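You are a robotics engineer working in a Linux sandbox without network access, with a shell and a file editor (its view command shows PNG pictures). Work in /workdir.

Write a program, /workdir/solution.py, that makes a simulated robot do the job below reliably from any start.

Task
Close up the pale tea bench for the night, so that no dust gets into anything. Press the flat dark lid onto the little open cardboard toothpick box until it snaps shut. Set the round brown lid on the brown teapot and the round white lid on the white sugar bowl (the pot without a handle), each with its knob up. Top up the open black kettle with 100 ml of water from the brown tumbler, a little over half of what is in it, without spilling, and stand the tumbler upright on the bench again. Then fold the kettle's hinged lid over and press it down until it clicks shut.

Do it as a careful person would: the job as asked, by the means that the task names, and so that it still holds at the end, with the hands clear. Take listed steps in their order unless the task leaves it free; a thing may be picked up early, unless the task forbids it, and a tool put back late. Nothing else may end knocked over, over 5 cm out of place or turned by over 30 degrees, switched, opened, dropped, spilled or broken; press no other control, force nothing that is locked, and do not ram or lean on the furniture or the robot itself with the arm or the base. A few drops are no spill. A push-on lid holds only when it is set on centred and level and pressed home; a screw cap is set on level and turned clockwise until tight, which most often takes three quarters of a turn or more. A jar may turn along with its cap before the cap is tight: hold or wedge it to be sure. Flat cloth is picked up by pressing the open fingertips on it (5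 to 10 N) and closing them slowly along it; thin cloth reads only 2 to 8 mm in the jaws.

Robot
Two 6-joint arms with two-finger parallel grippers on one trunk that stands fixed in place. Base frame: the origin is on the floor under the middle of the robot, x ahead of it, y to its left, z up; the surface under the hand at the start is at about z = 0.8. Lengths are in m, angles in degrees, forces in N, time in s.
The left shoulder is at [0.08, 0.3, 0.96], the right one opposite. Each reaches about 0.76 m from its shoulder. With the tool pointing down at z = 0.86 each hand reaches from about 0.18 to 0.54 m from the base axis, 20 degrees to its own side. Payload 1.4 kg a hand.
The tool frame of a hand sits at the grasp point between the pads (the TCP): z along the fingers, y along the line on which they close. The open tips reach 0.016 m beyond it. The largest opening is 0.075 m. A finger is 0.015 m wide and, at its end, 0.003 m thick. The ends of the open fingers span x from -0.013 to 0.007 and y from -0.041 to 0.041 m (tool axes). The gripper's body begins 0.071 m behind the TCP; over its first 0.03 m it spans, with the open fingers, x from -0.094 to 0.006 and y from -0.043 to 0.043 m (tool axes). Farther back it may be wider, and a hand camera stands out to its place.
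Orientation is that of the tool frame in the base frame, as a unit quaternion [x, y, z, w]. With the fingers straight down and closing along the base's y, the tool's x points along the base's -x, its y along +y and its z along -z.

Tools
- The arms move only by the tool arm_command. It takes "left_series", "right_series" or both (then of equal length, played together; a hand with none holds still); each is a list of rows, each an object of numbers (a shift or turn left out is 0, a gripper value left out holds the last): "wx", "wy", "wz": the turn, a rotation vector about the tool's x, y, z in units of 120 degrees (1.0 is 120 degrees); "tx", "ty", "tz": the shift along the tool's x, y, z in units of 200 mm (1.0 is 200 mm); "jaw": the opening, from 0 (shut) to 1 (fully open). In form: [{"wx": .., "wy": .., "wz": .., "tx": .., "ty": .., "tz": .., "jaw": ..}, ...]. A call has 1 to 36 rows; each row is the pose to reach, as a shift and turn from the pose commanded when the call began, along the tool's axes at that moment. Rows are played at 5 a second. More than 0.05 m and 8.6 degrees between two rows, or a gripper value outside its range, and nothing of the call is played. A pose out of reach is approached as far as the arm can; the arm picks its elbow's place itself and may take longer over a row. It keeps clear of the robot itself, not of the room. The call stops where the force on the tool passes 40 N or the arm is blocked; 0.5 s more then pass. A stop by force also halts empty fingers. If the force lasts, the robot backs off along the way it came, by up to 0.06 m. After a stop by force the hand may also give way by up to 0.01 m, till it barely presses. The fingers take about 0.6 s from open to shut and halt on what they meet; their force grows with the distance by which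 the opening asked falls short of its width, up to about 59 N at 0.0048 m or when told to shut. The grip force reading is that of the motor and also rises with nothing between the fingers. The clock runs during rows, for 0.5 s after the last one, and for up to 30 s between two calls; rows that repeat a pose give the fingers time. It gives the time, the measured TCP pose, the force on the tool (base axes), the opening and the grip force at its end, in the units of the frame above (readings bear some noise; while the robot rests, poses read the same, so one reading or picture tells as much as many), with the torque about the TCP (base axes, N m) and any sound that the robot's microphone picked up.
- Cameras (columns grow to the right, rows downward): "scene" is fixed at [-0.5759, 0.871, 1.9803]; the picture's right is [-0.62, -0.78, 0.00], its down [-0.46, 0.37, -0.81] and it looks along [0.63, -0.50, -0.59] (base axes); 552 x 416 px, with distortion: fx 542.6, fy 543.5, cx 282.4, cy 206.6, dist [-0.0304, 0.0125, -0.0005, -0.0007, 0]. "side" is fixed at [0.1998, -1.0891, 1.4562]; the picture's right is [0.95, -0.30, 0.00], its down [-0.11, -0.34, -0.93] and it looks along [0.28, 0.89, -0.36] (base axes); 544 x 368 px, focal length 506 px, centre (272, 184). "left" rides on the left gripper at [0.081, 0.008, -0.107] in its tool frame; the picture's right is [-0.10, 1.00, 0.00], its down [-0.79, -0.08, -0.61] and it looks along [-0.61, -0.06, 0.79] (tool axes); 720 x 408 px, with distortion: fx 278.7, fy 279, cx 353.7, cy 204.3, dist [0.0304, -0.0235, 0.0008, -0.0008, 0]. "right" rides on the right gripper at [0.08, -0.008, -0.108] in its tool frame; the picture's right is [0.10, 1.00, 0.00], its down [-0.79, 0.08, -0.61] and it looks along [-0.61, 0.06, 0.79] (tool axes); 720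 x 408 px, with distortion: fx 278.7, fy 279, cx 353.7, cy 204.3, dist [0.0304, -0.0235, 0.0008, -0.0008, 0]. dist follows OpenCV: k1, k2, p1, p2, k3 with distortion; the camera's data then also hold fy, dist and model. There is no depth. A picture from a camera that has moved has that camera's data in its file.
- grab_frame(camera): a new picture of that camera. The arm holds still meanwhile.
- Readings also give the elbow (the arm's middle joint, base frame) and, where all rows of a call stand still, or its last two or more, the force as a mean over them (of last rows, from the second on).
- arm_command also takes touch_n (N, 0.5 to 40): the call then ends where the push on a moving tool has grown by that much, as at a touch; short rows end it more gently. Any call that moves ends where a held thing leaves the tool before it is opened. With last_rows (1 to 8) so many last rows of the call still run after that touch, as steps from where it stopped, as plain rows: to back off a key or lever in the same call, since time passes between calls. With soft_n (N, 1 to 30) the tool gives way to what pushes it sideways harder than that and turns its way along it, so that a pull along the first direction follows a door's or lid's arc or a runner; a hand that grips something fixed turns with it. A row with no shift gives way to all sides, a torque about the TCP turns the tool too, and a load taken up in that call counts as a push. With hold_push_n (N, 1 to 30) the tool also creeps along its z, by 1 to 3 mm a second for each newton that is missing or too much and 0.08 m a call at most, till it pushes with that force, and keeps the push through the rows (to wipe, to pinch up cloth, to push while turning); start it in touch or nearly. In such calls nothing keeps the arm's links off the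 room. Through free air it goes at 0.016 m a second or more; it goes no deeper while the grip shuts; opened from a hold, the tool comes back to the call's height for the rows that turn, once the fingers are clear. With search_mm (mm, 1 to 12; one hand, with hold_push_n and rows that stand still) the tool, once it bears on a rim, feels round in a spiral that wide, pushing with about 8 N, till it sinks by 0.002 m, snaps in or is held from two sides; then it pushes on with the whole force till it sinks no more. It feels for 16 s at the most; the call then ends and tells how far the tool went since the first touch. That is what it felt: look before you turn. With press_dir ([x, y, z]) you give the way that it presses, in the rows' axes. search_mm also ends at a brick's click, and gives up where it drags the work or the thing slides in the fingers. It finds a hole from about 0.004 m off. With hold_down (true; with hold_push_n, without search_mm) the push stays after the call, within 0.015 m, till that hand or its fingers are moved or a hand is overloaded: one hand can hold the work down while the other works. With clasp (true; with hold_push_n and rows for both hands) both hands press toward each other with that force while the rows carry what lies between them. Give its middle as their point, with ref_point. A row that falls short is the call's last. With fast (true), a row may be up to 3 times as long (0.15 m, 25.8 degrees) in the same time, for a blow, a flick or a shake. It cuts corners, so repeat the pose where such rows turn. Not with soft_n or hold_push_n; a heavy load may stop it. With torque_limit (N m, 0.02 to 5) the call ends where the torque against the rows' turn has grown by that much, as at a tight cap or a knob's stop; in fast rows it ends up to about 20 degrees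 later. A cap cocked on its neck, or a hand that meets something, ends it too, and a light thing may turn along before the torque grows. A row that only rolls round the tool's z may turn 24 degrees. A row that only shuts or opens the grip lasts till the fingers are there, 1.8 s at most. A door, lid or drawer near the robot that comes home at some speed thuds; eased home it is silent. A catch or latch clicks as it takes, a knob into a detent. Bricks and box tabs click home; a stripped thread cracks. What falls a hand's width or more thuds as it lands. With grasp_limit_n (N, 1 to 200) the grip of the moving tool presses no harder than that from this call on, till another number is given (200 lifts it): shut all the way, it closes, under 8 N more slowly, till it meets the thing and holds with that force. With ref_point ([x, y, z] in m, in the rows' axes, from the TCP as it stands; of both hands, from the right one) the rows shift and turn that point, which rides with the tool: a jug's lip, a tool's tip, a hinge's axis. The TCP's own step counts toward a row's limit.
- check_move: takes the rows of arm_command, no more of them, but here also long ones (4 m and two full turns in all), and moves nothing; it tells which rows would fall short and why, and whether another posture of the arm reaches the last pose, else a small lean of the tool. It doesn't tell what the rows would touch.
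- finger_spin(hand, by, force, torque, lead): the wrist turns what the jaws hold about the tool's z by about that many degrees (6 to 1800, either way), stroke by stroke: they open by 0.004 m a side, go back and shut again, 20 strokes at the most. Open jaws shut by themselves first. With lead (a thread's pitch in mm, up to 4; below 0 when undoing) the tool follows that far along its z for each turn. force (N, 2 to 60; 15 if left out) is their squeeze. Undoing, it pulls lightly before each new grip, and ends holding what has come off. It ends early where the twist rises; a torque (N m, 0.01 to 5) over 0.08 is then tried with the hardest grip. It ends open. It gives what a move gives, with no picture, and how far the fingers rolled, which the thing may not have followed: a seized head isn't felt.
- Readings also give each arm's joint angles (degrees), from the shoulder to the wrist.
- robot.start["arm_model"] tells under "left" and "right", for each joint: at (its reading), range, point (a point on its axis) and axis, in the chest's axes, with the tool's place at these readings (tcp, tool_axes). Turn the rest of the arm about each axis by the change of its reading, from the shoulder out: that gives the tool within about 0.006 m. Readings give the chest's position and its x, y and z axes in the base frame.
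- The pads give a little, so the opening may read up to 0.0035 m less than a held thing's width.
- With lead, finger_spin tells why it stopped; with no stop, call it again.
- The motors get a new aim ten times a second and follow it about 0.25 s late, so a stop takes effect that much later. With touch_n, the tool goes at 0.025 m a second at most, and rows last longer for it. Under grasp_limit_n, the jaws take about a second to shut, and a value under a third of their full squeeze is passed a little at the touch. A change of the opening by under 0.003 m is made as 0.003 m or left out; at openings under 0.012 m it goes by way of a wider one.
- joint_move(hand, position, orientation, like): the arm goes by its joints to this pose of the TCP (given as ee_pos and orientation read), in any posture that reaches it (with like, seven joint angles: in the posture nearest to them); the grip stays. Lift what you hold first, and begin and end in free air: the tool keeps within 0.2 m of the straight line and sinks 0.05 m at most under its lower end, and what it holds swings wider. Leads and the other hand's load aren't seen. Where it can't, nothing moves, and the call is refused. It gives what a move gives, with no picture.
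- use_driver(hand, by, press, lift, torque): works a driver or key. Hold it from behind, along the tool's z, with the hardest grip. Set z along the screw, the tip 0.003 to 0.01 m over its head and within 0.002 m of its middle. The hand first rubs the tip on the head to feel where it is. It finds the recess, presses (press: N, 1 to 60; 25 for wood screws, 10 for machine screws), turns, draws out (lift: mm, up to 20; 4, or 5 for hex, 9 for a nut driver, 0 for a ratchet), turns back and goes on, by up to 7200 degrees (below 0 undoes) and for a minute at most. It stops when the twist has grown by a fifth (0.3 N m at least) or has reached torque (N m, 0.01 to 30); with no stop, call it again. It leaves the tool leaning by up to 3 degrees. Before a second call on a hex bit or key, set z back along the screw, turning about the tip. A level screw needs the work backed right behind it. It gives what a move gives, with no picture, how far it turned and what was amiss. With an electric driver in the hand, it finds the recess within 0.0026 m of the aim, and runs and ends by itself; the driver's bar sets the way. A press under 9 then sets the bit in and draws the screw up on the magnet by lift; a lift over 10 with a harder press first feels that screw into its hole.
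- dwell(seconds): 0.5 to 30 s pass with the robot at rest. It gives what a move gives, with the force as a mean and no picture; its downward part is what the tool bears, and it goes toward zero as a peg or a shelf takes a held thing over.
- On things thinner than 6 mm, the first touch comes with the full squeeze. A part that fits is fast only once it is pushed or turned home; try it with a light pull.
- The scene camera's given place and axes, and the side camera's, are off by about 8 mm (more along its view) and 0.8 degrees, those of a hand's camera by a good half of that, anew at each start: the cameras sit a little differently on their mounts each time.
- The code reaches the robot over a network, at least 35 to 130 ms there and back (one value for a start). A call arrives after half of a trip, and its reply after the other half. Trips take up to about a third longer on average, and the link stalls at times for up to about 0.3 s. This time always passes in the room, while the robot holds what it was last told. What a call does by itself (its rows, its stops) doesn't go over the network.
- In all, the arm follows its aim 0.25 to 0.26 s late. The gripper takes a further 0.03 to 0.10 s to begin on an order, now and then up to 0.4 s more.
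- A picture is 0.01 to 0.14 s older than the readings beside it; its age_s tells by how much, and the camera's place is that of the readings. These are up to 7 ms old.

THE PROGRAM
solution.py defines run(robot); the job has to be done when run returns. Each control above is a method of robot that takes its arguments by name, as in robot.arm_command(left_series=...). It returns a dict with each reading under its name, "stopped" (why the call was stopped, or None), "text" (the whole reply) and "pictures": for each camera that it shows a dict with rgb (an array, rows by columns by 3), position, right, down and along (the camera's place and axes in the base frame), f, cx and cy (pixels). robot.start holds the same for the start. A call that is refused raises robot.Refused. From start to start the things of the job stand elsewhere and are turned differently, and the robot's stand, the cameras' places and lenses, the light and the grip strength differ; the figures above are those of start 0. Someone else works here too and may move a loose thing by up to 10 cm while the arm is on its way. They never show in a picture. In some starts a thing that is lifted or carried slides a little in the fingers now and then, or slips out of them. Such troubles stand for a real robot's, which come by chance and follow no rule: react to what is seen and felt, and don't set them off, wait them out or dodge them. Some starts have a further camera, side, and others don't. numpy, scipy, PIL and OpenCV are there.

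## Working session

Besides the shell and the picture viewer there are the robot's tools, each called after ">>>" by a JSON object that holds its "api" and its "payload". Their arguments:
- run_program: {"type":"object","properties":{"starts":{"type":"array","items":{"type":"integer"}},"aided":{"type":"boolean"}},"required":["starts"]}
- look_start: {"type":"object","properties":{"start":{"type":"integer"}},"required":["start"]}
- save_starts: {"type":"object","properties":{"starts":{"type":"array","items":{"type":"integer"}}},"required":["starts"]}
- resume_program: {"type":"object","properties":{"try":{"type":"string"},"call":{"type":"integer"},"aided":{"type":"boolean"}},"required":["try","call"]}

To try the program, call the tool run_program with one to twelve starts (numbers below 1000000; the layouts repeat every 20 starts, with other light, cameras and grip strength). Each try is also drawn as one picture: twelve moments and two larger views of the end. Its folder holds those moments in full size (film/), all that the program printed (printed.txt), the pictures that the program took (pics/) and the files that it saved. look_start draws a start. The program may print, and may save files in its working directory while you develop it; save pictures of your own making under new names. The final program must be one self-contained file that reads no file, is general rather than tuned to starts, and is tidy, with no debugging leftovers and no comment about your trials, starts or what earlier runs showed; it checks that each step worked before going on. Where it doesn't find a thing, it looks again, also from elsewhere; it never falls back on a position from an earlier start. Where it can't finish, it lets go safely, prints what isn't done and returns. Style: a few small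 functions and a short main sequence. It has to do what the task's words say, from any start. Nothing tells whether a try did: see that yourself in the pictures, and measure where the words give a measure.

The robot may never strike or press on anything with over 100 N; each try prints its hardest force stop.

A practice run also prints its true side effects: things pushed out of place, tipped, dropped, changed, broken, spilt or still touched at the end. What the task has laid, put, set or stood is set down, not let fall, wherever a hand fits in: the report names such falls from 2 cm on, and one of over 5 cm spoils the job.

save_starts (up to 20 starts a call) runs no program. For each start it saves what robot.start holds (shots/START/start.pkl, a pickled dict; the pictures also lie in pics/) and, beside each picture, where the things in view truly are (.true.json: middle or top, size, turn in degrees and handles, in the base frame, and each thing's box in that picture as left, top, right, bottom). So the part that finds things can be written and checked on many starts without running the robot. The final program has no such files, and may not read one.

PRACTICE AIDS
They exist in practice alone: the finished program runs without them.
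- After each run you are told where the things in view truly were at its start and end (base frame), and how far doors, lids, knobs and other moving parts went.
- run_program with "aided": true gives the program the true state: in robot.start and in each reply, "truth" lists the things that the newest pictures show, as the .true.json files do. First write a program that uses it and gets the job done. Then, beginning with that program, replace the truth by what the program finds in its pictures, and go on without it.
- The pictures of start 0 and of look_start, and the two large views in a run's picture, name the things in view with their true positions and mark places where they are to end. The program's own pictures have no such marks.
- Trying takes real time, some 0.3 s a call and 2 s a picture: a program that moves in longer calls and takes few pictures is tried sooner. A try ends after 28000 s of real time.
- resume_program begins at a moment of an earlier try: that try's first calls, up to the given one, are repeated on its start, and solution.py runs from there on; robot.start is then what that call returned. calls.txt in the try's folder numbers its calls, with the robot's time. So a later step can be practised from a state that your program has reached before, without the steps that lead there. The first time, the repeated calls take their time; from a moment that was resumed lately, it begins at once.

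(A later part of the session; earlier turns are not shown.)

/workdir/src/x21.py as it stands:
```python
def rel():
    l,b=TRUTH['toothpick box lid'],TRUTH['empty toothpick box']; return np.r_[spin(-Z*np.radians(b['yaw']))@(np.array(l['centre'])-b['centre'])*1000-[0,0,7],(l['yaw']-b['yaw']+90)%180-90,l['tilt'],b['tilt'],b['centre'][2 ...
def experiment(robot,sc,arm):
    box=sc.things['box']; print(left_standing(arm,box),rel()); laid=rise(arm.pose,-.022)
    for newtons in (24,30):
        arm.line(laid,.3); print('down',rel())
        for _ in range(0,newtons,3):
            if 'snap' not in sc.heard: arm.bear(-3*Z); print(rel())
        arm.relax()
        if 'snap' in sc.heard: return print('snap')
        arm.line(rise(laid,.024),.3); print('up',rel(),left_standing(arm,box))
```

```bash
cd /workdir/src; python3 mkx.py 58 7 22 x21.py; cat e_pour.py
```

```text
# ---------------------------------------------------------------- pouring

DOSE = 100
LIP = np.array([0, -0.033, 0.13])
TUMBLER_GRIP = shift(z=0.094) @ pointing(0, 70) @ shift(z=-0.007)


def bore(z):
    return 26 + 5.3 * z / 130


def content(level, angle=0.0):
    """The ml in the tumbler, tipped by angle, when the water crosses its axis at level (mm)."""
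    z = np.arange(6.05, 130, 0.1)
    cut = np.clip((level - z) / (bore(z) * np.tan(np.radians(angle)) + 0.05), -1, 1)
    return (bore(z) ** 2 * (np.arccos(-cut) + cut * np.sqrt(1 - cut ** 2))).sum() / 1e4


def angle_keeping(ml):
    """The tilt at which the tumbler holds this much, level with its lip."""
    angles = np.arange(89.0, 20, -1)
    return np.interp(ml, [content(130 - bore(130) * np.tan(np.radians(angle)), angle) for angle in angles], angles)


def pouring(kettle, heading, angle, inset=0.0):
    """The tumbler's pose with its lip over the kettle, and to one side of the lower finger."""
    lip = kettle.pose @ shift(-0.003, -0.018, np.interp(angle, [48, 78], [0.286, 0.248])) @ turn(Z, heading)
    return lip @ shift(y=np.interp(angle, [42, 48], [0.03, 0]) - inset) @ turn(X, angle) @ frame(-LIP) @ turn(Z, -17)


def mouth_views(arm, tumbler):
    """Poses from which the hand's camera looks down into the tumbler, the steepest first."""
    mouth = place(tumbler.pose, Z * 0.13)
    facing, views = turn(Z, arm.heading(mouth)), []
    for yaw, lean, roll in grid([-30, -15, 0, 15, 30], np.arange(0, 61, 10), [0, -60, 60, -80, 80, -100, 100]):
        turned = facing @ pointing(yaw, lean) @ turn(Z, roll)
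        for eye in grid([0, -0.015, -0.03, -0.045], [0, -0.015, 0.015, -0.03, 0.03], [0.11, 0.14]):
            x, y, depth = -place(facing, eye) @ (turned @ arm.mount)[:3, :3]
            if abs(x) < 0.85 * depth and -0.42 * depth < y < (0.1 if abs(x) > 0.7 * depth else -0.3) * depth:
                pose = shift(*mouth + place(facing, eye) - place(turned, arm.mount[:3, 3])) @ turned
                views.append((max(0.2, norm(eye[:2]) / eye[2]) + eye[2] + 0.2 * max(0, -y / depth - 0.2), pose))
    return (pose for _, pose in sorted(views, key=lambda view: view[0]) if strain(arm, [pose]) < 3.5)


def water_level(view, pose):
    """The height in mm of the water's edge, from its size beside that of the tumbler's mouth; or None."""
    mouth = [lathe((33.3, 130))]
    points, normals = view.outline([place(pose, mouth[0])])
    steps = grid(*[np.linspace(-0.012, 0.012, 25)] * 2, [-0.006, 0, 0.006])
    best = steps[view.contrast(view.project(points + steps[:, None]), normals, "red", 2).argmax()]
    rim = Fit(view, mouth, "red", 0.3, shift(*best) @ pose, spread(5, 0.01), swell=0.01)
    view.free = view.free * view.paint([place(rim.pose, lathe((30.5, 130)))], 0)
    levels = np.arange(10.0, 120)
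    rings = [view.outline([place(rim.pose, lathe((bore(level), level)))]) for level in levels]
    level = levels[np.argmax([view.contrast(view.project(points), normals, "water", 2) for points, normals in rings])]
    for _ in range(4):
        edge = Fit(view, [lathe((bore(level), level))], "water", 0.5, rim.pose, np.diag([1e-6, 1e-6, 1e-4, 1e-9, 1e-9, 1e-9]),
                   reaches=(4, 3), swell=0.01)
        level += edge.step[2] * 800
    return level if rim.good(0.7, 0.4) and edge.good(0.6, 0.4) else None


def measure_water(arm, tumbler):
    """The ml in the standing tumbler, by the middle one of three views."""
    def level_from(pose):
        arm.go(pose)
        return water_level(arm.picture(), tumbler.pose)

    arm.set_jaws(JAW)
    levels = list(islice(filter(None, map(level_from, islice(mouth_views(arm, tumbler), 0, 15, 3))), 3))
    if not levels:
        tumbler.sure = False
        raise Trouble("can't see the water in the tumbler")
    return content(np.median(levels))


def plan_pour(scene, tumbler, kettle):
    plans = []
    for arm in scene.arms:
        grips = [turn(Z, arm.heading(tumbler.pose[:3, 3]) + aside) for aside in (0, -15, 15, -30, 30)]
        tools = [frame(tumbler.pose[:3, 3]) @ facing @ TUMBLER_GRIP for facing in grips]
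        cost, tool = cheapest((strain(arm, [tool, tool @ shift(z=-0.09), rise(tool, 0.22)], [tumbler]), tool) for tool in tools)
        for heading in range(35, 71, 5):
            poses = [pouring(kettle, heading, angle, inset) @ TUMBLER_GRIP for angle, inset in ((42, 0), (55, 0), (70, 0.01), (80, 0.019))]
            plans.append((cost + strain(arm, poses, [tumbler]) + abs(heading - 50) / 20, (arm, tool, heading)))
    return best_plan(plans)


def check_rim(arm):
    """Sees from its rim how far the held tumbler has slid down in the fingers; with too little hold left, nothing is poured."""
    check_grip(arm)
    view, slides = arm.picture(steady=False), np.arange(-0.006, 0.036, 0.001)
    view.pose, view.free = arm.mount, view.unladen
    rims = view.project(place(arm.held, lathe((33.3, 130))[15:25] - Z * slides[:, None, None]))
    scores = sum(view.contrast(rims, np.array([0, 1]), "pink", width) for width in (2, 5))
    if scores.max() > max(4, scores[np.abs(slides) < 0.0025].max() + 3):
        arm.held = arm.held @ shift(z=-slides[scores.argmax()])
    if inv(arm.held)[2, 3] > TUMBLER_GRIP[2, 3] + 0.012:
        raise Trouble("the tumbler has slid in the fingers")


def pour(arm, kettle, heading, angle):
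    """Tips the held tumbler over the kettle up to the angle, and brings it back upright. A thin flow creeps back along
    the wall before it drips: so the pour begins briskly, and the lip goes farther in as the flow dies down."""
    tipped = lambda angle, inset=0.0: pouring(kettle, heading, angle, inset) @ inv(arm.held)
    high = rise(arm.pose, 0.19)
    arm.line(high, 0.6)
    check_rim(arm)
    arm.line(tipped(42), 0.5)
    try:
        arm.settle(tipped(42), 4, degrees=1, tries=3)
        arm.line(tipped(48), 0.3)
        for short in (6, 3.5, 2, 1, 0.4, 0, 0, 0):
            if short > 1:
                check_rim(arm)
            arm.line(tipped(angle - short, 0.019 - 0.002 * short), 1 if short > 5 else 0.3)
    finally:
        if arm.width > 0.006:
            arm.follow([tipped(55, 0.012), tipped(48), tipped(42)], 0.5)
            arm.line(high, 0.5)


def top_up(scene, tumbler, kettle):
    """Pours until the level has fallen by the dose. Some water lags behind the tilt; each pour tells how much."""
    lag, aim = 10, None
    for _ in range(4):
        left = measure_water(plan_pour(scene, tumbler, kettle)[0], tumbler)
        scene.full = scene.full or left
        if scene.full - left > DOSE - 9:
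            return print(f"Poured {scene.full - left:.0f} ml into the kettle.")
        if "click" in scene.heard:
            raise Trouble("the kettle's lid has fallen to")
        lag = lag if aim is None else (lag + left - aim) / 2
        aim = scene.full - DOSE - lag
        arm, tool, heading = plan_pour(scene, tumbler, kettle)
        scene.state[tumbler.slot[2]] = np.arctan2(tool[1, 2], tool[0, 2])
        grasp(arm, tumbler, TUMBLER_GRIP, 0.065, 50, (0.09, 0.055))
        lift(arm, tumbler, 3.7 + left / 100)
        scene.look(arm, kettle)
        if not kettle.sure:
            raise Trouble("the kettle isn't where it was")
        pour(arm, kettle, heading, angle_keeping(aim))
        put_back(arm)
    raise Trouble("too little water comes out")


# ---------------------------------------------------------------- the kettle's lid

def plan_fold(scene, kettle):
    plans = []
    for arm in scene.arms:
        for yaw, lean in grid([60, 75, 90, 105], [70, 80, 88, 95]):
            grip = shift(-0.0746, 0, 0.022) @ pointing(yaw, lean) @ shift(-0.001, 0, -0.007)
            tools = [kettle.pose @ hinge(angle) @ grip for angle in np.linspace(scene.lid_angle, 0, 4)]
            cost = strain(arm, tools + [tools[0] @ shift(z=-0.07)], [kettle], 0.045)
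            plans.append((cost + abs(yaw - 90) / 30 + (lean / 60) ** 2, (arm, grip)))
    return best_plan(plans)


def shut_kettle(scene, kettle):
    """Folds the lid over by its knob and presses it down. If the knob isn't there, the lid may have fallen to."""
    arm, grip = plan_fold(scene, kettle)
    start = kettle.pose @ hinge(scene.lid_angle) @ grip @ shift(z=-0.07)
    arm.set_jaws(0.048)
    arm.go(start)
    arm.settle(start, 3, tries=3)
    scene.track(arm.picture(), arm, kettle.detail)
    try:
        close_on(arm, kettle, hinge(scene.lid_angle) @ grip, 0.021, 20)
    except Trouble:
        scene.swing_lid(OPEN - scene.lid_angle)
        raise
    arm.follow([kettle.pose @ hinge(angle) @ grip for angle in np.linspace(scene.lid_angle, 0, 12)], 0.35)
    scene.swing_lid(0)
    clicked = press(arm, "click", 24)
    let_go(arm, 0.07)
    if not clicked:
        raise Trouble("the kettle's lid isn't shut")


# ---------------------------------------------------------------- the job

STEPS = [("shut the toothpick box", shut_box, "box lid", "box"),
         ("set the lid on the teapot", set_lid, "teapot lid", "teapot"),
         ("set the lid on the sugar bowl", set_lid, "sugar lid", "sugar bowl"),
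         ("top up the kettle", top_up, "tumbler", "kettle"),
         ("shut the kettle", shut_kettle, "kettle")]


def withdraw(arm):
    """Empties the hand and takes it out of the way; what has fallen out of it is to be looked for again."""
    if arm.thing:
        arm.set_jaws(0)
        if arm.width < 0.006:
            arm.thing.sure, arm.thing.loose, arm.thing = False, True, None
            arm.set_jaws(0.04)
        else:
            with suppress(Trouble):
                arm.line(rise(arm.pose, 0.03), 0.5)
            put_back(arm)
    elif arm.shut:
        let_go(arm)
    arm.park()


def clear_hands(scene):
    for arm in scene.arms:
        withdraw(arm)


def persist(scene, step, *names):
    """Tries a step until it has worked; tells whether it has."""
    things = [scene.things[name] for name in names]
    for _ in range(4):
        try:
            clear_hands(scene)
            survey(scene, things)
            step(scene, *things)
            return True
        except Trouble as trouble:
            print("Trouble:", trouble)
            for thing in things:
                thing.sure = thing.sure and not thing.stands
    return False


def run(robot):
    scene = Scene()
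    for arm in [Arm(robot, scene, side) for side in ("left", "right")]:
        with suppress(Trouble):
            arm.calibrate()
    with suppress(Trouble):
        survey(scene, scene.things.values(), least=3)
    undone = [title for title, *step in STEPS if not persist(scene, *step)]
    persist(scene, clear_hands)
    print("Not done: " + "; ".join(undone) if undone else "The tea bench is closed up.")
```

>>> {"api": "resume_program", "payload": {"try": "058_start7", "call": 92, "aided": true}}

```text
start 7: the program ran to its end; ended at 133 s after 7 calls; force stops 0; side effects: pick box/cap is still touched; picture: runs/060_start7/film.png
truly, at the start (base frame, m): empty toothpick box middle [0.355, 0.043, 0.81], turned -153.0 degrees; teapot lid middle [0.35, -0.208, 0.816], turned 177.0 degrees; brown teapot middle [0.536, -0.255, 0.847], turned -38.0 degrees; sugar bowl lid middle [0.341, -0.078, 0.818], turned 84.0 degrees; sugar bowl middle [0.53, -0.07, 0.832], turned 90.0 degrees; smoked tumbler middle [0.53, 0.28, 0.865], turned 90.0 degrees; kettle middle [0.59, 0.087, 0.914], turned -90.0 degrees; kettle lid middle [0.591, 0.065, 1.072], turned to 82.0 degrees (shut 0.0, open 82.0); white guest towel middle [0.424, 0.34, 0.812], its own corners [[0.478, 0.278, 0.803], [0.481, 0.283, 0.809], [0.503, 0.297, 0.807], [0.479, 0.276, 0.819]], 29% lying open; toothpick box lid middle [0.38, 0.18, 0.804], turned 90.0 degrees; blue teacup middle [0.45, -0.55, 0.836], turned -140.0 degrees; kettle switch middle [0.493, 0.063, 0.838], turned to 0.0 degrees (shut 0.0, open 14.0); kettle base middle [0.59, 0.118, 0.811], turned -90.0 degrees; towel warmer switch middle [0.538, 0.54, 0.834], turned to -7.0 degrees (shut -7.0, open 7.0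); tea tray middle [0.49, -0.64, 0.825], turned 90.0 degrees; tea strainer middle [0.76, -0.4, 0.824], turned 98.0 degrees
truly, at the end (base frame, m): empty toothpick box middle [0.355, 0.049, 0.81], turned -153.0 degrees; teapot lid middle [0.35, -0.208, 0.816], turned 177.0 degrees; brown teapot middle [0.536, -0.255, 0.847], turned -38.0 degrees; sugar bowl lid middle [0.341, -0.078, 0.818], turned 84.0 degrees; sugar bowl middle [0.53, -0.07, 0.832], turned 90.0 degrees; smoked tumbler middle [0.53, 0.28, 0.865], turned 90.0 degrees; kettle middle [0.59, 0.087, 0.914], turned -90.0 degrees; tea bench top [0.53, -0.15, 0.8], turned 90.0 degrees; kettle lid middle [0.591, 0.065, 1.072], turned to 82.0 degrees (shut 0.0, open 82.0); toothpick box lid middle [0.355, 0.049, 0.817], turned 28.0 degrees; kettle switch middle [0.493, 0.063, 0.838], turned to 0.0 degrees (shut 0.0, open 14.0); kettle base middle [0.59, 0.118, 0.811], turned -90.0 degrees; white guest towel middle [0.424, 0.34, 0.812], its own corners [[0.478, 0.278, 0.803], [0.481, 0.283, 0.809], [0.503, 0.297, 0.807], [0.479, 0.276, 0.819]], 29% lying open; blue teacup middle [0.45, -0.55, 0.836], turned -140.0 degrees; teapot cupboard left door middle [0.349, 0.079, 0.424], turned to 0.0 degrees (shut 0.0, open 95.0)
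truly, parts that move: kettle lid turns from 0 (shut) to 82 (open) degrees: 82 at the start, 82 to 82 on the way, 82 at the end; kettle switch turns from 0 (shut) to 14 (open) degrees: 0 at the start, 0 to 0 on the way, 0 at the end; towel warmer switch turns from -7 (shut) to 7 (open) degrees: -7 at the start, -7 to -7 on the way, -7 at the end; dial turns from 0 (shut) to 355 (open) degrees: 0 at the start, 0 to 0 on the way, 0 at the end; teapot cupboard left door turns from 0 (shut) to 95 (open) degrees: 0 at the start, 0 to 0 on the way, 0 at the end
False [ -0.4   1.4   5.    0.    1.    1.  827. ]
down [ -0.4   1.4   5.    0.    1.    1.  811. ]
[  0.   0.   1.   1.   1.   0. 810.]
[ -0.5  -0.9  -0.    1.    1.    0.  810. ]
[  0.   0.  -1.   1.   1.   0. 810.]
snap
```

```bash
cd /workdir/src; cat t61.py; cat tap.py
```

```text
"round lids: true minus estimated lid-in-pot offset at the end of lower, in (radial, side, z) of the camera's heading"
from mv import *
import re
rows=[]
for run in sys.argv[1:]:
  for s in runstarts(run):
    try: N=[l for l in open(folder(run,s)[0]+'/notes.txt')]
    except: continue
    H={}; pot=None
    for l in N:
        w=l.split()
        if len(w)>4 and w[3]=='confirm': pot=' '.join(w[4:w.index('True') if 'True' in w else w.index('False')])
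        if len(w)>4 and w[3]=='lower' and pot in('teapot','sugar bowl'): H[int(w[0])]=(pot,np.array(re.search(r'\[(.*?)\]',l)[1].split(),float),int(w[2][1:]))
    if not H: continue
    M={}
    for n,sc,a,T in marks(run,s):
        for k,(pot,e,p) in H.items():
            if p==n: M[k]=(a.pose@a.mount,sc.things[pot].pose,a.side,a.pose@a.held,sc.things['sugar lid' if pot[0]=='s' else 'teapot lid'],T[NAMES[pot]],T[NAMES['sugar lid' if pot[0]=='s' else 'teapot lid']])
    T={}
    for n,a,kw,q in moves(load(run,s)):
        for t in q.get('truth',[]) or []: T[t['name']]=t
        if n in H and n in M:
            pot,e,p=H[n]; cam,P,side,L,lid,b0,l0=M[n]; l,b=T[NAMES[lid.name]],T[NAMES[pot]]; c=np.array(b['centre'])
            c0=np.array(b0['centre'])
            if pot=='teapot': c0=c0+.003*np.array([np.cos(np.radians(b['yaw'])),np.sin(np.radians(b['yaw'])),0])
            d=(np.array(l['centre'])-c0)*1000-[0,0,44 if pot[0]=='s' else 56]
            est=e[:3]+np.cross(np.radians(e[3:]),[0,0,18])
            v=P[:3,3]+Z*(.065 if pot[0]=='s' else .093)-cam[:3,3]; vl=L[:3,3]-cam[:3,3]
            R=spin(-Z*np.arctan2(*(a.reading@a.mount)[1::-1,2])); 
            rows.append(np.r_[pot[0]=='s',R@(d-est),d[2]])
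            print(run,s,pot[:3],side[0],'true',R@d,'bias',R@(d-est),'tilt',l['tilt'],'elev pot %.0f lid %.0f'%(np.degrees(np.arcsin(-v[2]/norm(v))),np.degrees(np.arcsin(-vl[2]/norm(vl)))),'lean %.0f'%(180-tilt(a.reading)),'pot moved',(c-b0['centre'])*1000)
A=np.array(rows)
for k in(0,1):
    B=A[A[:,0]==k][:,1:4]; print(k,len(B),B.mean(0),B.std(0),np.corrcoef(B.T)[0,2].round(2))


# ---- DEV
import pickle, time, functools
LOG=[]; TRUTH={}; NOTE=[]
np.set_printoptions(precision=1,suppress=True,linewidth=160)
class Tap:
    def __init__(s,robot):
        s.r=robot; s.start=robot.start; s.Refused=robot.Refused; s.n=0; s.t=0; LOG.append(('start',{},robot.start))
    def __getattr__(s,name):
        f=getattr(s.r,name)
        def call(**kw):
            r=f(**kw); s.n+=1; s.t=r.get('time_s',s.t); q=dict(r)
            for t in r.get('truth',[]) or []: TRUTH[t['name']]=t
            if q.get('pictures'): q['pictures']={c:{**p,'rgb':cv2.imencode('.png',p['rgb'])[1]} for c,p in q['pictures'].items()}
            LOG.append((name,kw,q)); return r
        return call
def mm(a,b): return gap(a,b)*np.r_[[1000]*3,[57.3]*3]
def note(*a): NOTE.append('%d t%.0f p%d '%(ROBOT.n,ROBOT.t,sum(e[0]=='grab_frame' for e in LOG))+' '.join(str(x) for x in a))
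def spy(name,show):
    f=globals()[name]
    def g(*a,**k):
        h=getattr(a[0],'held',None)
        try: r=f(*a,**k)
        except Trouble as e: note(name,'TROUBLE',e); raise
        note(name,*show(a,r,h)); return r
    globals()[name]=g
spy('confirm',lambda a,r,h:(a[1].name,r,a[1].pose[:2,3]*1000))
spy('close_on',lambda a,r,h:(a[0].side,a[1].name,'w%.1f'%(a[0].width*1000),'lean%.0f'%(180-tilt(a[0].pose)),mm(a[1].pose@a[2],a[0].pose)))
spy('check_hold',lambda a,r,h:(r,mm(h,a[0].held),))
spy('check_rim',lambda a,r,h:(mm(h,a[0].held)[:3],))
spy('inspect',lambda a,r,h:())
spy('lower',lambda a,r,h:('%.1f'%(r*1000),mm(a[1],a[0].pose@a[0].held),a[0].force))
spy('hook_on',lambda a,r,h:('%.1f'%(r*1000),a[0].force))
spy('press',lambda a,r,h:(r,a[0].scene.heard))
spy('let_go',lambda a,r,h:())
spy('survey',lambda a,r,h:())
spy('measure_water',lambda a,r,h:('%.1f'%r,))
spy('pour',lambda a,r,h:(a[2],'%.1f'%a[3]))
_pic=Arm.picture
def _picture(arm,**k):
    v=_pic(arm,**k); sc=arm.scene
    LOG.append(('mark',{},dict(side=arm.side,state=sc.state.copy(),cov=sc.cov.astype('f4'),q=[a.q for a in sc.arms],w=[a.width for a in sc.arms],lash=[a.lash for a in sc.arms],mount=arm.mount,thing=arm.thing and arm.thing.name,held=arm.held,lid=sc.lid_angle,
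        flags={n:(t.stands,t.sure,t.loose,len(t.parts)) for n,t in sc.things.items()})))
    return v
Arm.picture=_picture
_run=run
def run(robot):
    global ROBOT
    ROBOT=Tap(robot)
    try: _run(ROBOT)
    finally: pickle.dump(LOG,open('log.pkl','wb')); open('notes.txt','w').write('\n'.join(NOTE)+'\n')
```

```bash
cd /workdir/src; export OMP_NUM_THREADS=1; timeout 500 python3 t61.py 36 37 47 2>&1 | tail -70; grep -h " lower " ../runs/047_start44/notes.txt
```

```text
36 0 tea r true [ 1.9 -0.5  0. ] bias [-0.1 -0.3  1.9] tilt 1 elev pot 50 lid 35 lean 34 pot moved [0. 0. 0.]
36 0 sug r true [ 1.3 -2.5  7. ] bias [-4.4 -2.3  0.6] tilt 1 elev pot 33 lid 27 lean 45 pot moved [0. 0. 0.]
36 0 sug r true [-1.9 -1.2  7. ] bias [-1.4 -0.8  2.2] tilt 1 elev pot 36 lid 28 lean 44 pot moved [0. 0. 1.]
36 0 sug r true [ 0.8 -0.5  0. ] bias [-1.6 -1.1  1.3] tilt 0 elev pot 36 lid 27 lean 46 pot moved [0. 0. 0.]
36 2 tea r true [ 0.9 -0.9  0. ] bias [ 0.5 -1.8  0.6] tilt 1 elev pot 47 lid 34 lean 30 pot moved [0. 0. 0.]
36 2 sug r true [-3.2 -0.1  6. ] bias [ 0.6 -2.3 -0.4] tilt 0 elev pot 25 lid 15 lean 49 pot moved [-1. -1.  1.]
36 2 sug r true [2.2 0.4 0. ] bias [-0.1 -0.  -1.2] tilt 1 elev pot 25 lid 15 lean 50 pot moved [1. 1. 1.]
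36 12 tea r true [ 2.  -0.3  0. ] bias [ 1.3 -0.3  1.7] tilt 0 elev pot 52 lid 49 lean 22 pot moved [0. 0. 0.]
36 12 sug r true [-0.7  0.7  0. ] bias [-1.9  0.5  1.5] tilt 0 elev pot 41 lid 38 lean 38 pot moved [0. 0. 0.]
36 17 tea r true [ 2.7 -0.6  0. ] bias [ 1.5 -0.6 -1.1] tilt 0 elev pot 35 lid 24 lean 39 pot moved [0. 0. 1.]
36 17 sug r true [ 0.9 -0.5  0. ] bias [-1.3 -0.2  0.2] tilt 0 elev pot 29 lid 20 lean 46 pot moved [0. 0. 0.]
36 18 tea r true [3.4 0.8 0. ] bias [ 0.8  0.8 -0.1] tilt 1 elev pot 39 lid 27 lean 42 pot moved [1. 0. 1.]
36 18 sug l true [0.3 1.4 0. ] bias [-2.1  0.7  2.1] tilt 0 elev pot 37 lid 26 lean 38 pot moved [0. 0. 0.]
36 19 tea r true [4.1 0.9 1. ] bias [1.  1.5 1.7] tilt 0 elev pot 38 lid 25 lean 44 pot moved [1. 1. 1.]
36 19 sug l true [-0.8 -0.6  1. ] bias [-1.7 -0.6  1.9] tilt 1 elev pot 31 lid 28 lean 42 pot moved [0. 0. 0.]
37 23 tea r true [ 2.  -2.2  0. ] bias [ 0.4 -2.2  0.3] tilt 0 elev pot 30 lid 19 lean 43 pot moved [0. 0. 0.]
37 23 sug r true [ 0.9 -0.3  0. ] bias [-1.3 -0.6  0.4] tilt 0 elev pot 25 lid 15 lean 48 pot moved [0. 0. 1.]
37 24 tea r true [0.2 0.4 0. ] bias [-0.3  0.3  0.9] tilt 0 elev pot 49 lid 35 lean 29 pot moved [0. 0. 0.]
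37 24 sug l true [ 0.5 -0.9  0. ] bias [-1.1  0.3  1.4] tilt 0 elev pot 41 lid 37 lean 30 pot moved [0. 0. 0.]
37 25 tea r true [1.7 0.2 0. ] bias [0.7 0.  1.2] tilt 0 elev pot 48 lid 35 lean 34 pot moved [0. 0. 0.]
37 25 sug r true [0. 0. 0.] bias [-3.5  0.1  2.1] tilt 1 elev pot 42 lid 28 lean 45 pot moved [0. 0. 0.]
37 26 tea r true [ 1.1 -1.4  0. ] bias [-0.2 -1.   0.2] tilt 0 elev pot 33 lid 23 lean 42 pot moved [ 1. -1.  0.]
37 26 sug r true [ 1.  -0.3  0. ] bias [-0.2 -1.  -0.2] tilt 0 elev pot 20 lid 14 lean 54 pot moved [0. 0. 0.]
37 27 tea r true [ 1.6 -1.2  0. ] bias [-0.3 -0.7  1. ] tilt 0 elev pot 49 lid 36 lean 32 pot moved [0. 0. 0.]
37 27 sug r true [ 0.9 -0.5  0. ] bias [ 0.3 -0.7 -0.2] tilt 1 elev pot 47 lid 36 lean 31 pot moved [0. 0. 0.]
37 28 tea r true [-0.6 -1.   0. ] bias [ 0.1 -1.3  0.4] tilt 0 elev pot 60 lid 62 lean 5 pot moved [0. 0. 0.]
37 28 sug r true [ 0.9 -0.5  0. ] bias [-1.5 -0.1  0.6] tilt 1 elev pot 30 lid 26 lean 46 pot moved [0. 0. 0.]
37 29 tea r true [2.1 0.6 0. ] bias [-1.   0.3  0.9] tilt 0 elev pot 39 lid 27 lean 45 pot moved [0. 0. 0.]
37 29 sug r true [1.4 0.3 0. ] bias [ 0.7 -1.4  1.9] tilt 0 elev pot 46 lid 35 lean 35 pot moved [0. 0. 1.]
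37 30 tea r true [ 2.9 -1.4  0. ] bias [-0.1 -1.9 -0.2] tilt 1 elev pot 38 lid 26 lean 37 pot moved [ 0. -1.  1.]
37 30 sug r true [ 1.  -0.3  0. ] bias [-0.9 -0.9 -0.1] tilt 0 elev pot 41 lid 28 lean 38 pot moved [0. 0. 1.]
47 31 tea r true [ 1.6 -1.1  0. ] bias [ 0.6 -0.7  1.1] tilt 1 elev pot 40 lid 28 lean 43 pot moved [0. 0. 1.]
47 31 sug r true [-0.9  0.3  0. ] bias [-0.4 -0.8  1.2] tilt 1 elev pot 41 lid 38 lean 33 pot moved [0. 0. 0.]
47 36 tea r true [2.3 1.1 0. ] bias [-0.1 -0.   1. ] tilt 0 elev pot 48 lid 33 lean 31 pot moved [0. 0. 0.]
47 36 sug r true [ 0.8 -0.5  0. ] bias [-1.2 -1.7  0.5] tilt 0 elev pot 38 lid 34 lean 31 pot moved [0. 0. 0.]
47 39 tea r true [1.3 2.3 0. ] bias [-0.1  2.   1.8] tilt 0 elev pot 49 lid 36 lean 34 pot moved [0. 0. 0.]
47 39 sug l true [ 2.  -1.1  0. ] bias [ 0.3 -0.7 -0.2] tilt 0 elev pot 40 lid 26 lean 41 pot moved [0. 0. 1.]
47 40 tea r true [ 1.6 -1.5  0. ] bias [ 0.3 -2.5  1.8] tilt 0 elev pot 49 lid 34 lean 33 pot moved [0. 0. 0.]
47 40 sug r true [-0.9 -2.9  7. ] bias [-2.1 -2.8  2. ] tilt 0 elev pot 41 lid 26 lean 44 pot moved [0. 0. 0.]
47 40 sug r true [-2.8 -2.3  7. ] bias [-3.6 -1.7  2.6] tilt 2 elev pot 37 lid 26 lean 45 pot moved [0. 0. 0.]
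47 40 sug r true [-1.9 -1.2  7. ] bias [-3.6 -1.5  3.7] tilt 1 elev pot 37 lid 25 lean 46 pot moved [0. 0. 0.]
47 40 sug r true [-2.8 -0.6  0. ] bias [-2.8 -0.7  1.7] tilt 0 elev pot 36 lid 23 lean 46 pot moved [-2. -1.  0.]
47 42 tea r true [2.  2.1 0. ] bias [-0.5  1.   1.2] tilt 0 elev pot 49 lid 36 lean 30 pot moved [0. 0. 0.]
47 42 sug r true [ 0.7 -1.2  0. ] bias [-1.1 -1.5 -0.8] tilt 0 elev pot 29 lid 19 lean 51 pot moved [0. 0. 1.]
47 43 tea r true [ 3.  -2.4  0. ] bias [ 0.6 -2.  -0.2] tilt 0 elev pot 29 lid 20 lean 43 pot moved [ 1. -1.  1.]
47 43 sug r true [0. 0. 0.] bias [-1.2 -0.3 -0.6] tilt 1 elev pot 27 lid 16 lean 48 pot moved [0. 0. 0.]
47 44 tea r true [2.4 0.6 0. ] bias [-0.3  0.3  1. ] tilt 1 elev pot 48 lid 34 lean 30 pot moved [0. 0. 0.]
47 44 sug l true [-1.9  1.2  7. ] bias [-2.7  1.3  2.8] tilt 1 elev pot 49 lid 35 lean 30 pot moved [0. 0. 0.]
47 44 sug l true [-1.5  2.6  6. ] bias [-3.5  1.5  2.5] tilt 2 elev pot 49 lid 34 lean 30 pot moved [0. 0. 0.]
47 44 sug l true [-0.2  2.2  6. ] bias [-3.7  0.6  3.7] tilt 3 elev pot 48 lid 34 lean 31 pot moved [0. 1. 1.]
47 45 tea r true [1.7 0.2 0. ] bias [0.  0.2 0.9] tilt 0 elev pot 46 lid 35 lean 33 pot moved [0. 0. 0.]
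47 45 sug r true [ 1.1 -1.9  7. ] bias [-0.1 -1.7  0.9] tilt 1 elev pot 41 lid 27 lean 44 pot moved [0. 0. 0.]
47 45 sug r true [ 0.8 -0.5  1. ] bias [-0.4 -0.4  1.5] tilt 1 elev pot 39 lid 27 lean 45 pot moved [0. 0. 0.]
0 22 [ 0.2 -0.4  0.8] [0.6 1.2 0.8] -0.23
1 31 [-1.5 -0.7  1.1] [1.4 1.  1.3] -0.65
190 t299 p42 lower -0.1 [ 1.4  0.5 -0.   0.3 -0.5  0.1] [-6.2 -0.4 12.5]
419 t714 p107 lower -1.1 [ 2.6  1.3 -1.   0.2 -0.6  0.1] [1.6 0.6 5.3]
459 t782 p113 lower 4.2 [ 0.8 -0.5  4.2 -0.1 -0.4  0.1] [-0.6  0.7  3.1]
480 t804 p116 lower 3.4 [ 2.4 -0.1  3.5 -0.1 -0.5  0. ] [-5.8  5.3  0.1]
502 t827 p120 lower 2.2 [ 4.2 -0.5  2.3 -0.3 -1.1 -0.2] [-7.7  3.9 -0.9]
565 t936 p132 lower -1.1 [ 3.2 -0.  -1.1 -0.  -0.9  0. ] [-1.6 -0.9  3.5]
```

```bash
cd /workdir/src; cat a_geo.py c_scene.py
```

```text
"""Close up the tea bench: shut the toothpick box, lid both pots, top up the kettle and shut it.

Things are found by fitting their outlines in the hand cameras' pictures. The same fits tell how
far each hand truly lies from its readings. Poses are 4 x 4 matrices in the base frame.
"""
from contextlib import suppress
from itertools import islice, product

import cv2
import numpy as np
from numpy.linalg import inv, norm
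from scipy.linalg import block_diag
from scipy.spatial import ConvexHull
from scipy.spatial.transform import Rotation

BENCH = 0.8
JAW = 0.075
JOINTS = [0, 1, 3, 4, 5, 6]
GIVE = 1 / np.array([80, 80, 80, 25, 10, 10])  # radians that each joint yields per N m
FRICTION = np.radians([0.2, 0.6, 0.4, 0.3, 0.3, 0.25])  # how far each joint trails its command
LASH = np.radians(0.15)  # how far the first joint trails its motor
X, Y, Z = np.eye(3)


class Trouble(Exception):
    """A step can't go on as planned."""


# ---------------------------------------------------------------- geometry

def frame(p=(0, 0, 0), axes=np.eye(3)):
    pose = np.eye(4)
    pose[:3, :3], pose[:3, 3] = axes, p
    return pose


def shift(x=0.0, y=0.0, z=0.0):
    return frame((x, y, z))


def spin(vector):
    return cv2.Rodrigues(np.array(vector, float))[0]


def turn(axis, degrees):
    return frame(axes=spin(axis * np.radians(degrees)))


def pointing(yaw, lean):
    """Tool axes with the fingers swung from straight down toward the heading yaw."""
    return turn(Z, yaw) @ turn(Y, 180 - lean)


def place(pose, points):
    return np.asarray(points) @ pose[:3, :3].T + pose[:3, 3]


def nudge(pose, step):
    return frame(pose[:3, 3] + step[:3], spin(step[3:]) @ pose[:3, :3])


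def gap(a, b):
    """The shift and the rotation vector that nudge pose a onto pose b."""
    return np.r_[b[:3, 3] - a[:3, 3], cv2.Rodrigues(b[:3, :3] @ a[:3, :3].T)[0].ravel()]


def tilt(pose):
    return np.degrees(np.arccos(np.clip(pose[2, 2], -1, 1)))


def spread(mm, degrees):
    return np.diag(np.r_[np.ones(3) * mm / 1000, np.ones(3) * np.radians(degrees)] ** 2)


PLAY = spread(1.5, 0.4)  # what joint offsets don't explain of a hand's error
SEAT = spread(0.3, 0.3)  # how far a standing thing may differ from its model


def grid(*axes):
    return np.stack(np.meshgrid(*axes), -1).reshape(-1, len(axes))


# ---------------------------------------------------------------- shapes: convex parts, given in mm

def lathe(*profile):
    a = np.linspace(0, 2 * np.pi, 40, endpoint=False)
    return np.vstack([np.c_[r * np.cos(a), r * np.sin(a), z + 0 * a] for r, z in profile]) / 1000


def block(x, y, z):
    return grid(x, y, z) / 1000


def tube(*knots):
    ball = lathe(*[(np.cos(a), np.sin(a)) for a in np.linspace(-1.57, 1.57, 5)])[::5]
    balls = [np.array([x, 0, z]) / 1000 + r * ball for x, z, r in knots]
    return [np.vstack(pair) for pair in zip(balls, balls[1:])]


def fingers(width):
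    cuts = [[[front, inner, z], [front, outer, z], [back, inner / 2, z], [back, inner / 2 + 1, z]]
            for z, front, back, inner, outer in ((16, 5.9, -2.1, 0, 3.7), (-7.6, 5.9, -21.9, 0.2, 7.1),
                                                 (-37.4, 6.8, -45.1, 2.6, 18.3), (-56, 7.7, -66, 5, 25))]
    return [(np.array(a + b) / 1000 + Y * width / 2) * [1, side, 1]
            for side in (1, -1) for a, b in zip(cuts, cuts[1:])]


def palm(width):
    reach = width * 500 + 27
    return [block((9, -94), (-reach, reach), (-56, -68)), block((8, -94), (-50, 50), (-66, -95))]


def hand_balls(width):
    """Balls (x, y, z, radius) that fill the gripper, its camera and the wrist."""
    half = width * 500
    sides = [(1, half + 2, 11, 5), (-4, half + 2, 0, 8), (-12, half + 3, -16, 14), (-18, half + 5, -38, 19),
             (-15, 27, -76, 25), (-45, 27, -76, 27), (-73, 27, -80, 25)]
    middle = [(83, 0, -111, 24), (35, 0, -135, 20), (-43, 0, -125, 42), (-43, 0, -175, 42), (-108, 0, -175, 45)]
    return np.vstack([sides, np.array(sides) * [1, -1, 1, 1], middle]) / 1000


def hinge(angle):
    return shift(0.062, 0, 0.215) @ turn(Y, angle)


OPEN = 82
FLAP = np.maximum(lathe((50, -6), (55.5, -2), (55.5, 1.5), (45, 4.5), (25, 7.5)), [-0.047, -1, -1]) - X * 0.059
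KNOB = lathe((5.5, 17), (11.3, 20.3), (11.5, 23.5), (8, 26.5)) - X * 0.0746
SHAPES = {  # name: colour cue, roughness of the model in mm, degrees after which it looks the same (0: round), parts
    "sugar lid": ("white", 0.3, 0, [lathe((38.7, 7.7), (38.7, 9.7), (24, 15.4), (8, 19.5)), lathe((32.3, 0), (32.3, 7.7)),
                                    lathe((5.3, 19), (5.3, 28)), lathe((6, 26.5), (9.3, 30), (9.3, 33), (6, 35.9))]),
    "teapot lid": ("red", 0.8, 0, [lathe((34, 6.4), (34, 7.9), (22, 14.4), (6, 19.4)), lathe((27.5, 0), (27.5, 7)),
                                   lathe((4.1, 19), (4.1, 25)), lathe((4, 24.4), (7.9, 27.4), (7.9, 29.4), (4.5, 32.4))]),
    "box lid": ("dark", 0.3, 180, [block((-31, 31), (-18.5, 18.5), (0, 8))]),
    "box": ("dark", 0.3, 180, [block((-30, 30), (-17.5, 17.5), (0, 20))]),
    "sugar bowl": ("white", 1.6, 0, [lathe((28.4, 0), (35.8, 11), (42.3, 24), (43.8, 34), (42.8, 42), (40, 51), (37.8, 58)),
                                     lathe((39.1, 60.5), (39.1, 64.4), (37.6, 65.9))]),
    "teapot": ("red", 2.0, 0, [lathe((34.3, 0), (42, 13), (51.4, 30), (55.5, 46), (53.6, 62), (48.9, 78), (37.5, 90)),
                               lathe((34.5, 90), (34.5, 93.5))]),
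    "tumbler": ("smoke", 1.6, 0, [lathe((26.3, 0), (28.1, 3), (29.9, 45), (31.7, 87), (33.5, 128.5), (33, 130))]),
    "kettle": ("dark", 2.0, 360, [lathe((78.5, 22), (69.5, 115), (58.5, 211.5)), lathe((87.8, 0), (89.6, 15.3), (87.5, 23.5))]
               + tube((60, 195, 11.3), (105, 195.5, 11.3), (121, 176, 11.3), (127, 85, 11.3), (112, 59, 11.3), (71, 56, 11.3))
               + tube((-50, 178, 17), (-75, 208, 5.3)) + [place(hinge(OPEN), FLAP)]),
}
DETAILS = {  # what is still seen of a thing from close by
    "box": ("dark", 0.3, 180, [block((-29.8, 29.8), (-17.3, 17.3), [20])]),
    "sugar bowl": ("dark", 0.3, 0, [lathe((35, 65.5))]),
    "teapot": ("dark", 0.3, 0, [lathe((31, 93.5))]),
    "kettle": ("dark", 1.0, 360, [place(hinge(OPEN), KNOB)]),
}
DROP = block(np.linspace(-900, 900, 61), np.linspace(-1175, -275, 31), [0])  # beyond the bench's front edge, in the kettle's frame
CLUTTER = {  # the teapot's handle and spout; the kettle's switch, and the towel, warmer and tray that stand beside it
    "teapot": [lathe((102, 0), (102, 88))],
    "kettle": [block((25, 68), (-108, -55), (25, 52)), block((-290, -160), (-235, -85), (0, 20)),
               block((-760, -360), (-80, 250), (0, 380)), block((550, 970), (-240, 300), (0, 60))]}


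# ---------------------------------------------------------------- what is known of the bench

class Thing:
    def __init__(self, scene, name, slot, shapes=SHAPES):
        self.scene, self.name, self.slot = scene, name, slot
        self.cue, self.rough, self.period, parts = shapes[name]
        self.detail = Thing(scene, name, slot, DETAILS) if shapes is SHAPES and name in DETAILS else None
        self.reshape(parts)
        self.stands = self.sure = False
        self.loose = True
        self.wanted = 0.86 if self.rough < 1 else 0.7  # the share of its outline that must show to find it,
        self.kept = 0.55 if name == "sugar lid" else 0.62  # and to keep it in sight
        self.faintest = 0.46 if self.period == 180 else 0  # the box and its lid are darker than any shade

    @property
    def pose(self):
        x, y, yaw = self.scene.state[self.slot]
        return frame((x, y, BENCH), spin(Z * yaw))

    def put(self, pose):
        """Notes that the thing has been left at about this place."""
        self.scene.state[self.slot[:2]] = pose[:2, 3]
        self.scene.cov[self.slot[:2], self.slot[:2]] += 0.004 ** 2

    def reshape(self, parts):
        self.parts = parts
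        self.walls = [np.unique(ConvexHull(part, qhull_options="QJ").equations.round(5), axis=0) for part in parts + CLUTTER.get(self.name, [])]

    def distance(self, points):
        points = place(inv(self.pose), points)
        return np.min([(points @ walls[:, :3].T + walls[:, 3]).max(1) for walls in self.walls], 0)

    def solids(self):
        pose = self.pose
        return [place(pose, part) for part in self.parts]

    def fit(self, view, guess, prior, **options):
        return Fit(view, self.parts, self.cue, self.rough, guess, prior, **options)

    def placings(self, view, parts, spots, yaws, width, count):
        """The most promising (x, y, yaw) among these spots and turns."""
        spots = spots[view.read(view.free, view.project(spots + Z * parts[0][:, 2].mean())) > 0]
        cells = np.unique(np.round((spots - spots[:1]) / 0.08), axis=0, return_inverse=True)[1].ravel()
        ranked = []
        for cell in set(cells):
            group = spots[cells == cell]
            middle, tries = group.mean(0), []
            pixels = max(2, width * view.f / view.local(middle)[2])
            for yaw in yaws:
                points, normals = view.outline([place(frame(middle, spin(Z * yaw)), part) for part in parts], count)
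                if len(points):
                    scores = view.contrast(view.project(points + (group - middle)[:, None]), normals, self.cue, pixels)
                    tries.append((scores.max(), *group[scores.argmax(), :2], yaw))
            ranked += sorted(tries)[-1:]
        return [np.array(entry[1:]) for entry in sorted(ranked, reverse=True)[:5] if entry[0] > 0.1 * count]

    def guesses(self, view):
        """Likely (x, y, yaw) on the bench: first by the body, then by handle and spout."""
        pitch = np.ptp(self.parts[0][:, 1]) / 7
        spots = grid(np.arange(0.2, 0.8, pitch), np.arange(-0.5, 0.5, pitch), [BENCH])
        if self.period < 360:
            return self.placings(view, self.parts, spots, np.radians(np.arange(0, self.period or 1, 15)), pitch * 0.8, 24)
        rough = self.placings(view, self.parts[:2], spots, [0], pitch * 0.8, 24)
        steps = np.linspace(-pitch, pitch, 11)
        yaws = np.radians(np.arange(0, 360, 7.5))
        return [guess for x, y, _ in rough[:2]
                for guess in self.placings(view, self.parts, grid(x + steps, y + steps, [BENCH]), yaws, 0.004, 60)[:1]]


class Scene:
    """A Kalman filter over the errors of both arms' readings and the places of the things."""

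    def __init__(self):
        self.state = np.zeros(30 + 3 * len(SHAPES))
        self.cov = np.diag(np.r_[np.tile(np.r_[np.radians([1, 1.5, 1.5, 3, 3, 3]) ** 2, [0.003 ** 2] * 3, np.diag(PLAY)], 2),
                                 np.ones(3 * len(SHAPES))])
        self.things = {name: Thing(self, name, np.arange(3) + 30 + 3 * i) for i, name in enumerate(SHAPES)}
        self.arms, self.heard, self.lid_angle, self.full = [], "", OPEN, None

    def swing_lid(self, angle):
        kettle, self.lid_angle = self.things["kettle"], angle
        kettle.reshape(kettle.parts[:-1] + [place(hinge(angle), FLAP)])
        kettle.detail.reshape([place(hinge(angle), KNOB)])

    def standing(self, but=()):
        return [thing for thing in self.things.values() if thing.stands and thing not in but]

    def fade(self, slot, kept, variance):
        """Forgets part of what is known of these states."""
        self.cov[slot] *= kept
        self.cov[:, slot] *= kept
        self.cov[slot, slot] += (1 - kept ** 2) * variance

    def link(self, arm, thing, position):
        """How the pose of a thing, as the arm's camera sees it, depends on the state."""
        lever = np.eye(6)
        lever[:3, 3:] = np.cross(np.eye(3), position - arm.pose[:3, 3]).T
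        matrix = np.zeros((6, len(self.state)))
        matrix[:, thing.slot] = np.eye(6)[:, [0, 1, 5]]
        matrix[:, arm.slot] = -lever @ arm.drift(arm.q)
        return matrix

    def learn(self, link, fit):
        prior = link @ self.cov @ link.T + SEAT
        gain = self.cov @ link.T @ inv(prior)
        self.state += gain @ fit.step
        self.cov -= gain @ (prior - fit.cov) @ gain.T

    def aim(self, view, arm, pose, *things):
        """Blinds the view from this pose of the hand to all but these things."""
        view.pose, names = pose @ arm.mount, [thing.name for thing in things]
        hidden = [part for other in self.standing() if other.sure and other.name not in names for part in other.solids()]
        hidden += [place(other.pose, part) for other in self.arms if other is not arm
                   for part in fingers(other.width) + palm(other.width)]
        view.free = view.clear * (1 - view.paint(hidden, 3))

    def track(self, view, arm, thing):
        """Looks for a thing where it should be; doubts that place if it shows clearly and is empty."""
        self.aim(view, arm, arm.pose, thing)
        link = self.link(arm, thing, thing.pose[:3, 3])
        prior = link @ self.cov @ link.T + SEAT
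        steps = np.linspace(-1, 1, 17) * max(0.012, 2.5 * np.sqrt(prior[0, 0] + prior[1, 1]))
        here = self.state[thing.slot]
        guesses = thing.placings(view, thing.parts, grid(here[0] + steps, here[1] + steps, [BENCH]), here[2:], 0.003, 40)
        fit = max((thing.fit(view, thing.pose, prior, start=np.r_[guess[:2] - here[:2], 0, 0, 0, 0]) for guess in [here] + guesses[:1]),
                  key=lambda fit: fit.quality - 0.04 * fit.strain)
        if fit.good(thing.kept, 0.4):
            self.learn(link, fit)
            thing.sure = True
            return True
        thing.sure &= not (fit.shown > 0.7 and (fit.quality < thing.kept - 0.14 or fit.strain > 4))
        return False

    def taken(self, spot, thing):
        """Tells whether the kettle or the clutter around it leaves no room for the thing at this spot."""
        kettle = self.things["kettle"]
        return kettle.stands and thing is not kettle and kettle.distance([(*spot[:2], BENCH + 0.005)])[0] < 0

    def search(self, view, arm, thing):
        """Looks for a thing all over the bench. The box and its lid look alike: a place goes to the one that fits it better."""
        twins = [other for other in self.things.values() if other is not thing and other.loose and other.period == thing.period == 180]
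        self.aim(view, arm, arm.pose, thing, *twins)
        loose = np.array([0.03, 0.03, 0.3 if thing.period else 1e-3]) ** 2
        tries = []
        for guess in filter(lambda guess: not self.taken(guess, thing), thing.guesses(view)):
            pose = frame((*guess[:2], BENCH), spin(Z * guess[2]))
            link = self.link(arm, thing, pose[:3, 3])
            prior = link[:, arm.slot] @ self.cov[np.ix_(arm.slot, arm.slot)] @ link[:, arm.slot].T + SEAT
            prior[[0, 1, 5], [0, 1, 5]] += loose
            fits = (shape.fit(view, pose, prior, reaches=(10, 8, 6, 5, 4, 3, 3, 3)) for shape in [thing] + twins)
            fit = next(fits)
            plain = fit.good(thing.wanted, 0.55 if thing.period == 360 else 0.7) and fit.contrast > thing.faintest
            if plain and all(fit.quality > rival.quality + 0.04 for rival in fits):
                tries.append((fit.quality, guess, link, fit))
        if tries:
            _, self.state[thing.slot], link, fit = max(tries, key=lambda entry: entry[0])
            self.fade(thing.slot, 0, loose)
            self.learn(link, fit)
            thing.sure = thing.stands = True
            for twin in twins:
                if norm(gap(twin.pose, thing.pose)[:3]) < 0.03:
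                    twin.sure = twin.stands = False
        return bool(tries)

    def look(self, arm, target=None):
        """Takes a picture, and learns from all that it shows. Tells whether the target was seen."""
        view, seen = arm.picture(), False
        for thing in self.standing([target]):
            self.track(view, arm, thing)
        if target:
            self.cov[target.slot, target.slot] += np.array([0.002, 0.002, 0.03 * bool(target.period)]) ** 2
            seen = any([self.track(view, arm, shape) for shape in (target, target.detail) if shape])
            target.sure |= seen
        for thing in self.things.values():
            if thing.stands and self.taken(thing.pose[:3, 3], thing):
                thing.sure = thing.stands = False
            if thing.loose and (not thing.sure or thing is target and not seen):
                seen |= self.search(view, arm, thing) and thing is target
        return seen
```

```bash
cd /workdir/runs; for d in $(ls -d 03[2-9]_* 04*_* 2>/dev/null); do if [ -f $d/notes.txt ]; then s=$(grep -h "measure_water\| pour " $d/notes.txt | awk '{ $1="";$2="";$3=""; printf "%s;", $0}' | sed 's/measure_water//g'); [ -n "$s" ] && echo "$d $s"; fi; done
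```

```text
032_start11     180.6;   pour 50 73.7;    83.3;
032_start12     180.4;   pour 50 73.7;    77.8;
032_start13     179.9;   pour 50 73.8;    89.4;   pour TROUBLE the tumbler has slid in the fingers;    91.8;   pour 50 73.8;    97.7;   pour 50 75.0;    77.3;
032_start15     180.0;   pour 50 73.7;    83.0;
032_start16     182.7;   pour 50 73.4;    82.7;
032_start8     175.7;   pour 50 74.3;    80.4;
034_start11     TROUBLE can't see the water in the tumbler;
035_start11    pour 50 74.2;   pour 50 76.3;
035_start12    pour 50 73.5;   pour 50 75.6;
035_start16    pour 50 73.7;   pour 50 75.8;
036_start0     179.7;   pour 50 74.1;    75.7;
036_start12     181.2;   pour 50 73.8;    83.9;
036_start17     179.9;   pour 65 74.0;    80.8;
036_start18     180.7;   pour 50 73.9;    81.8;
036_start19     182.6;   pour 50 73.7;    89.4;
036_start2     181.9;   pour 50 73.8;    83.3;
037_start23     180.0;   pour 70 74.0;    79.6;
037_start24     180.1;   pour TROUBLE the left arm was stopped: stopped in row 7 (left hand): the held thing left the tool; the commanded pose is now the measured one;
037_start25     175.7;   pour 50 74.6;    80.6;
037_start26     181.7;   pour 70 73.8;    87.7;
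037_start27     180.3;   pour 50 74.0;    88.2;   pour TROUBLE the left arm was stopped: stopped in row 7 (left hand): the held thing left the tool; the commanded pose is now the measured one;    86.8;
037_start28     181.5;   pour 50 73.8;    82.6;
037_start29     178.7;   pour 50 74.2;    78.7;
037_start30     180.1;   pour 70 74.0;    82.1;
043_start31     180.3;   pour 50 74.2;    78.1;
043_start32     179.8;   pour 50 74.3;    80.1;
043_start33     180.0;   pour 50 74.3;    84.0;
043_start34     173.3;   pour 50 75.2;    75.6;
043_start35     176.9;   pour 50 74.7;    75.2;
043_start36     176.7;   pour 50 74.7;    74.2;
043_start37     180.5;   pour 65 74.2;    83.8;
043_start38     180.3;   pour 50 74.3;    77.3;
047_start31     183.7;   pour 50 73.8;    92.8;   pour 50 74.4;    72.8;
047_start36     178.9;   pour 50 74.4;    71.1;
047_start39     180.3;   pour 50 74.2;    80.8;
047_start40     181.0;   pour 50 74.2;    86.3;
047_start42     178.3;   pour 50 74.5;    79.8;
047_start43     182.2;   pour 70 74.0;    87.7;
047_start44     180.9;   pour 50 74.2;    77.9;
047_start45     179.6;   pour 50 74.4;    79.4;
```

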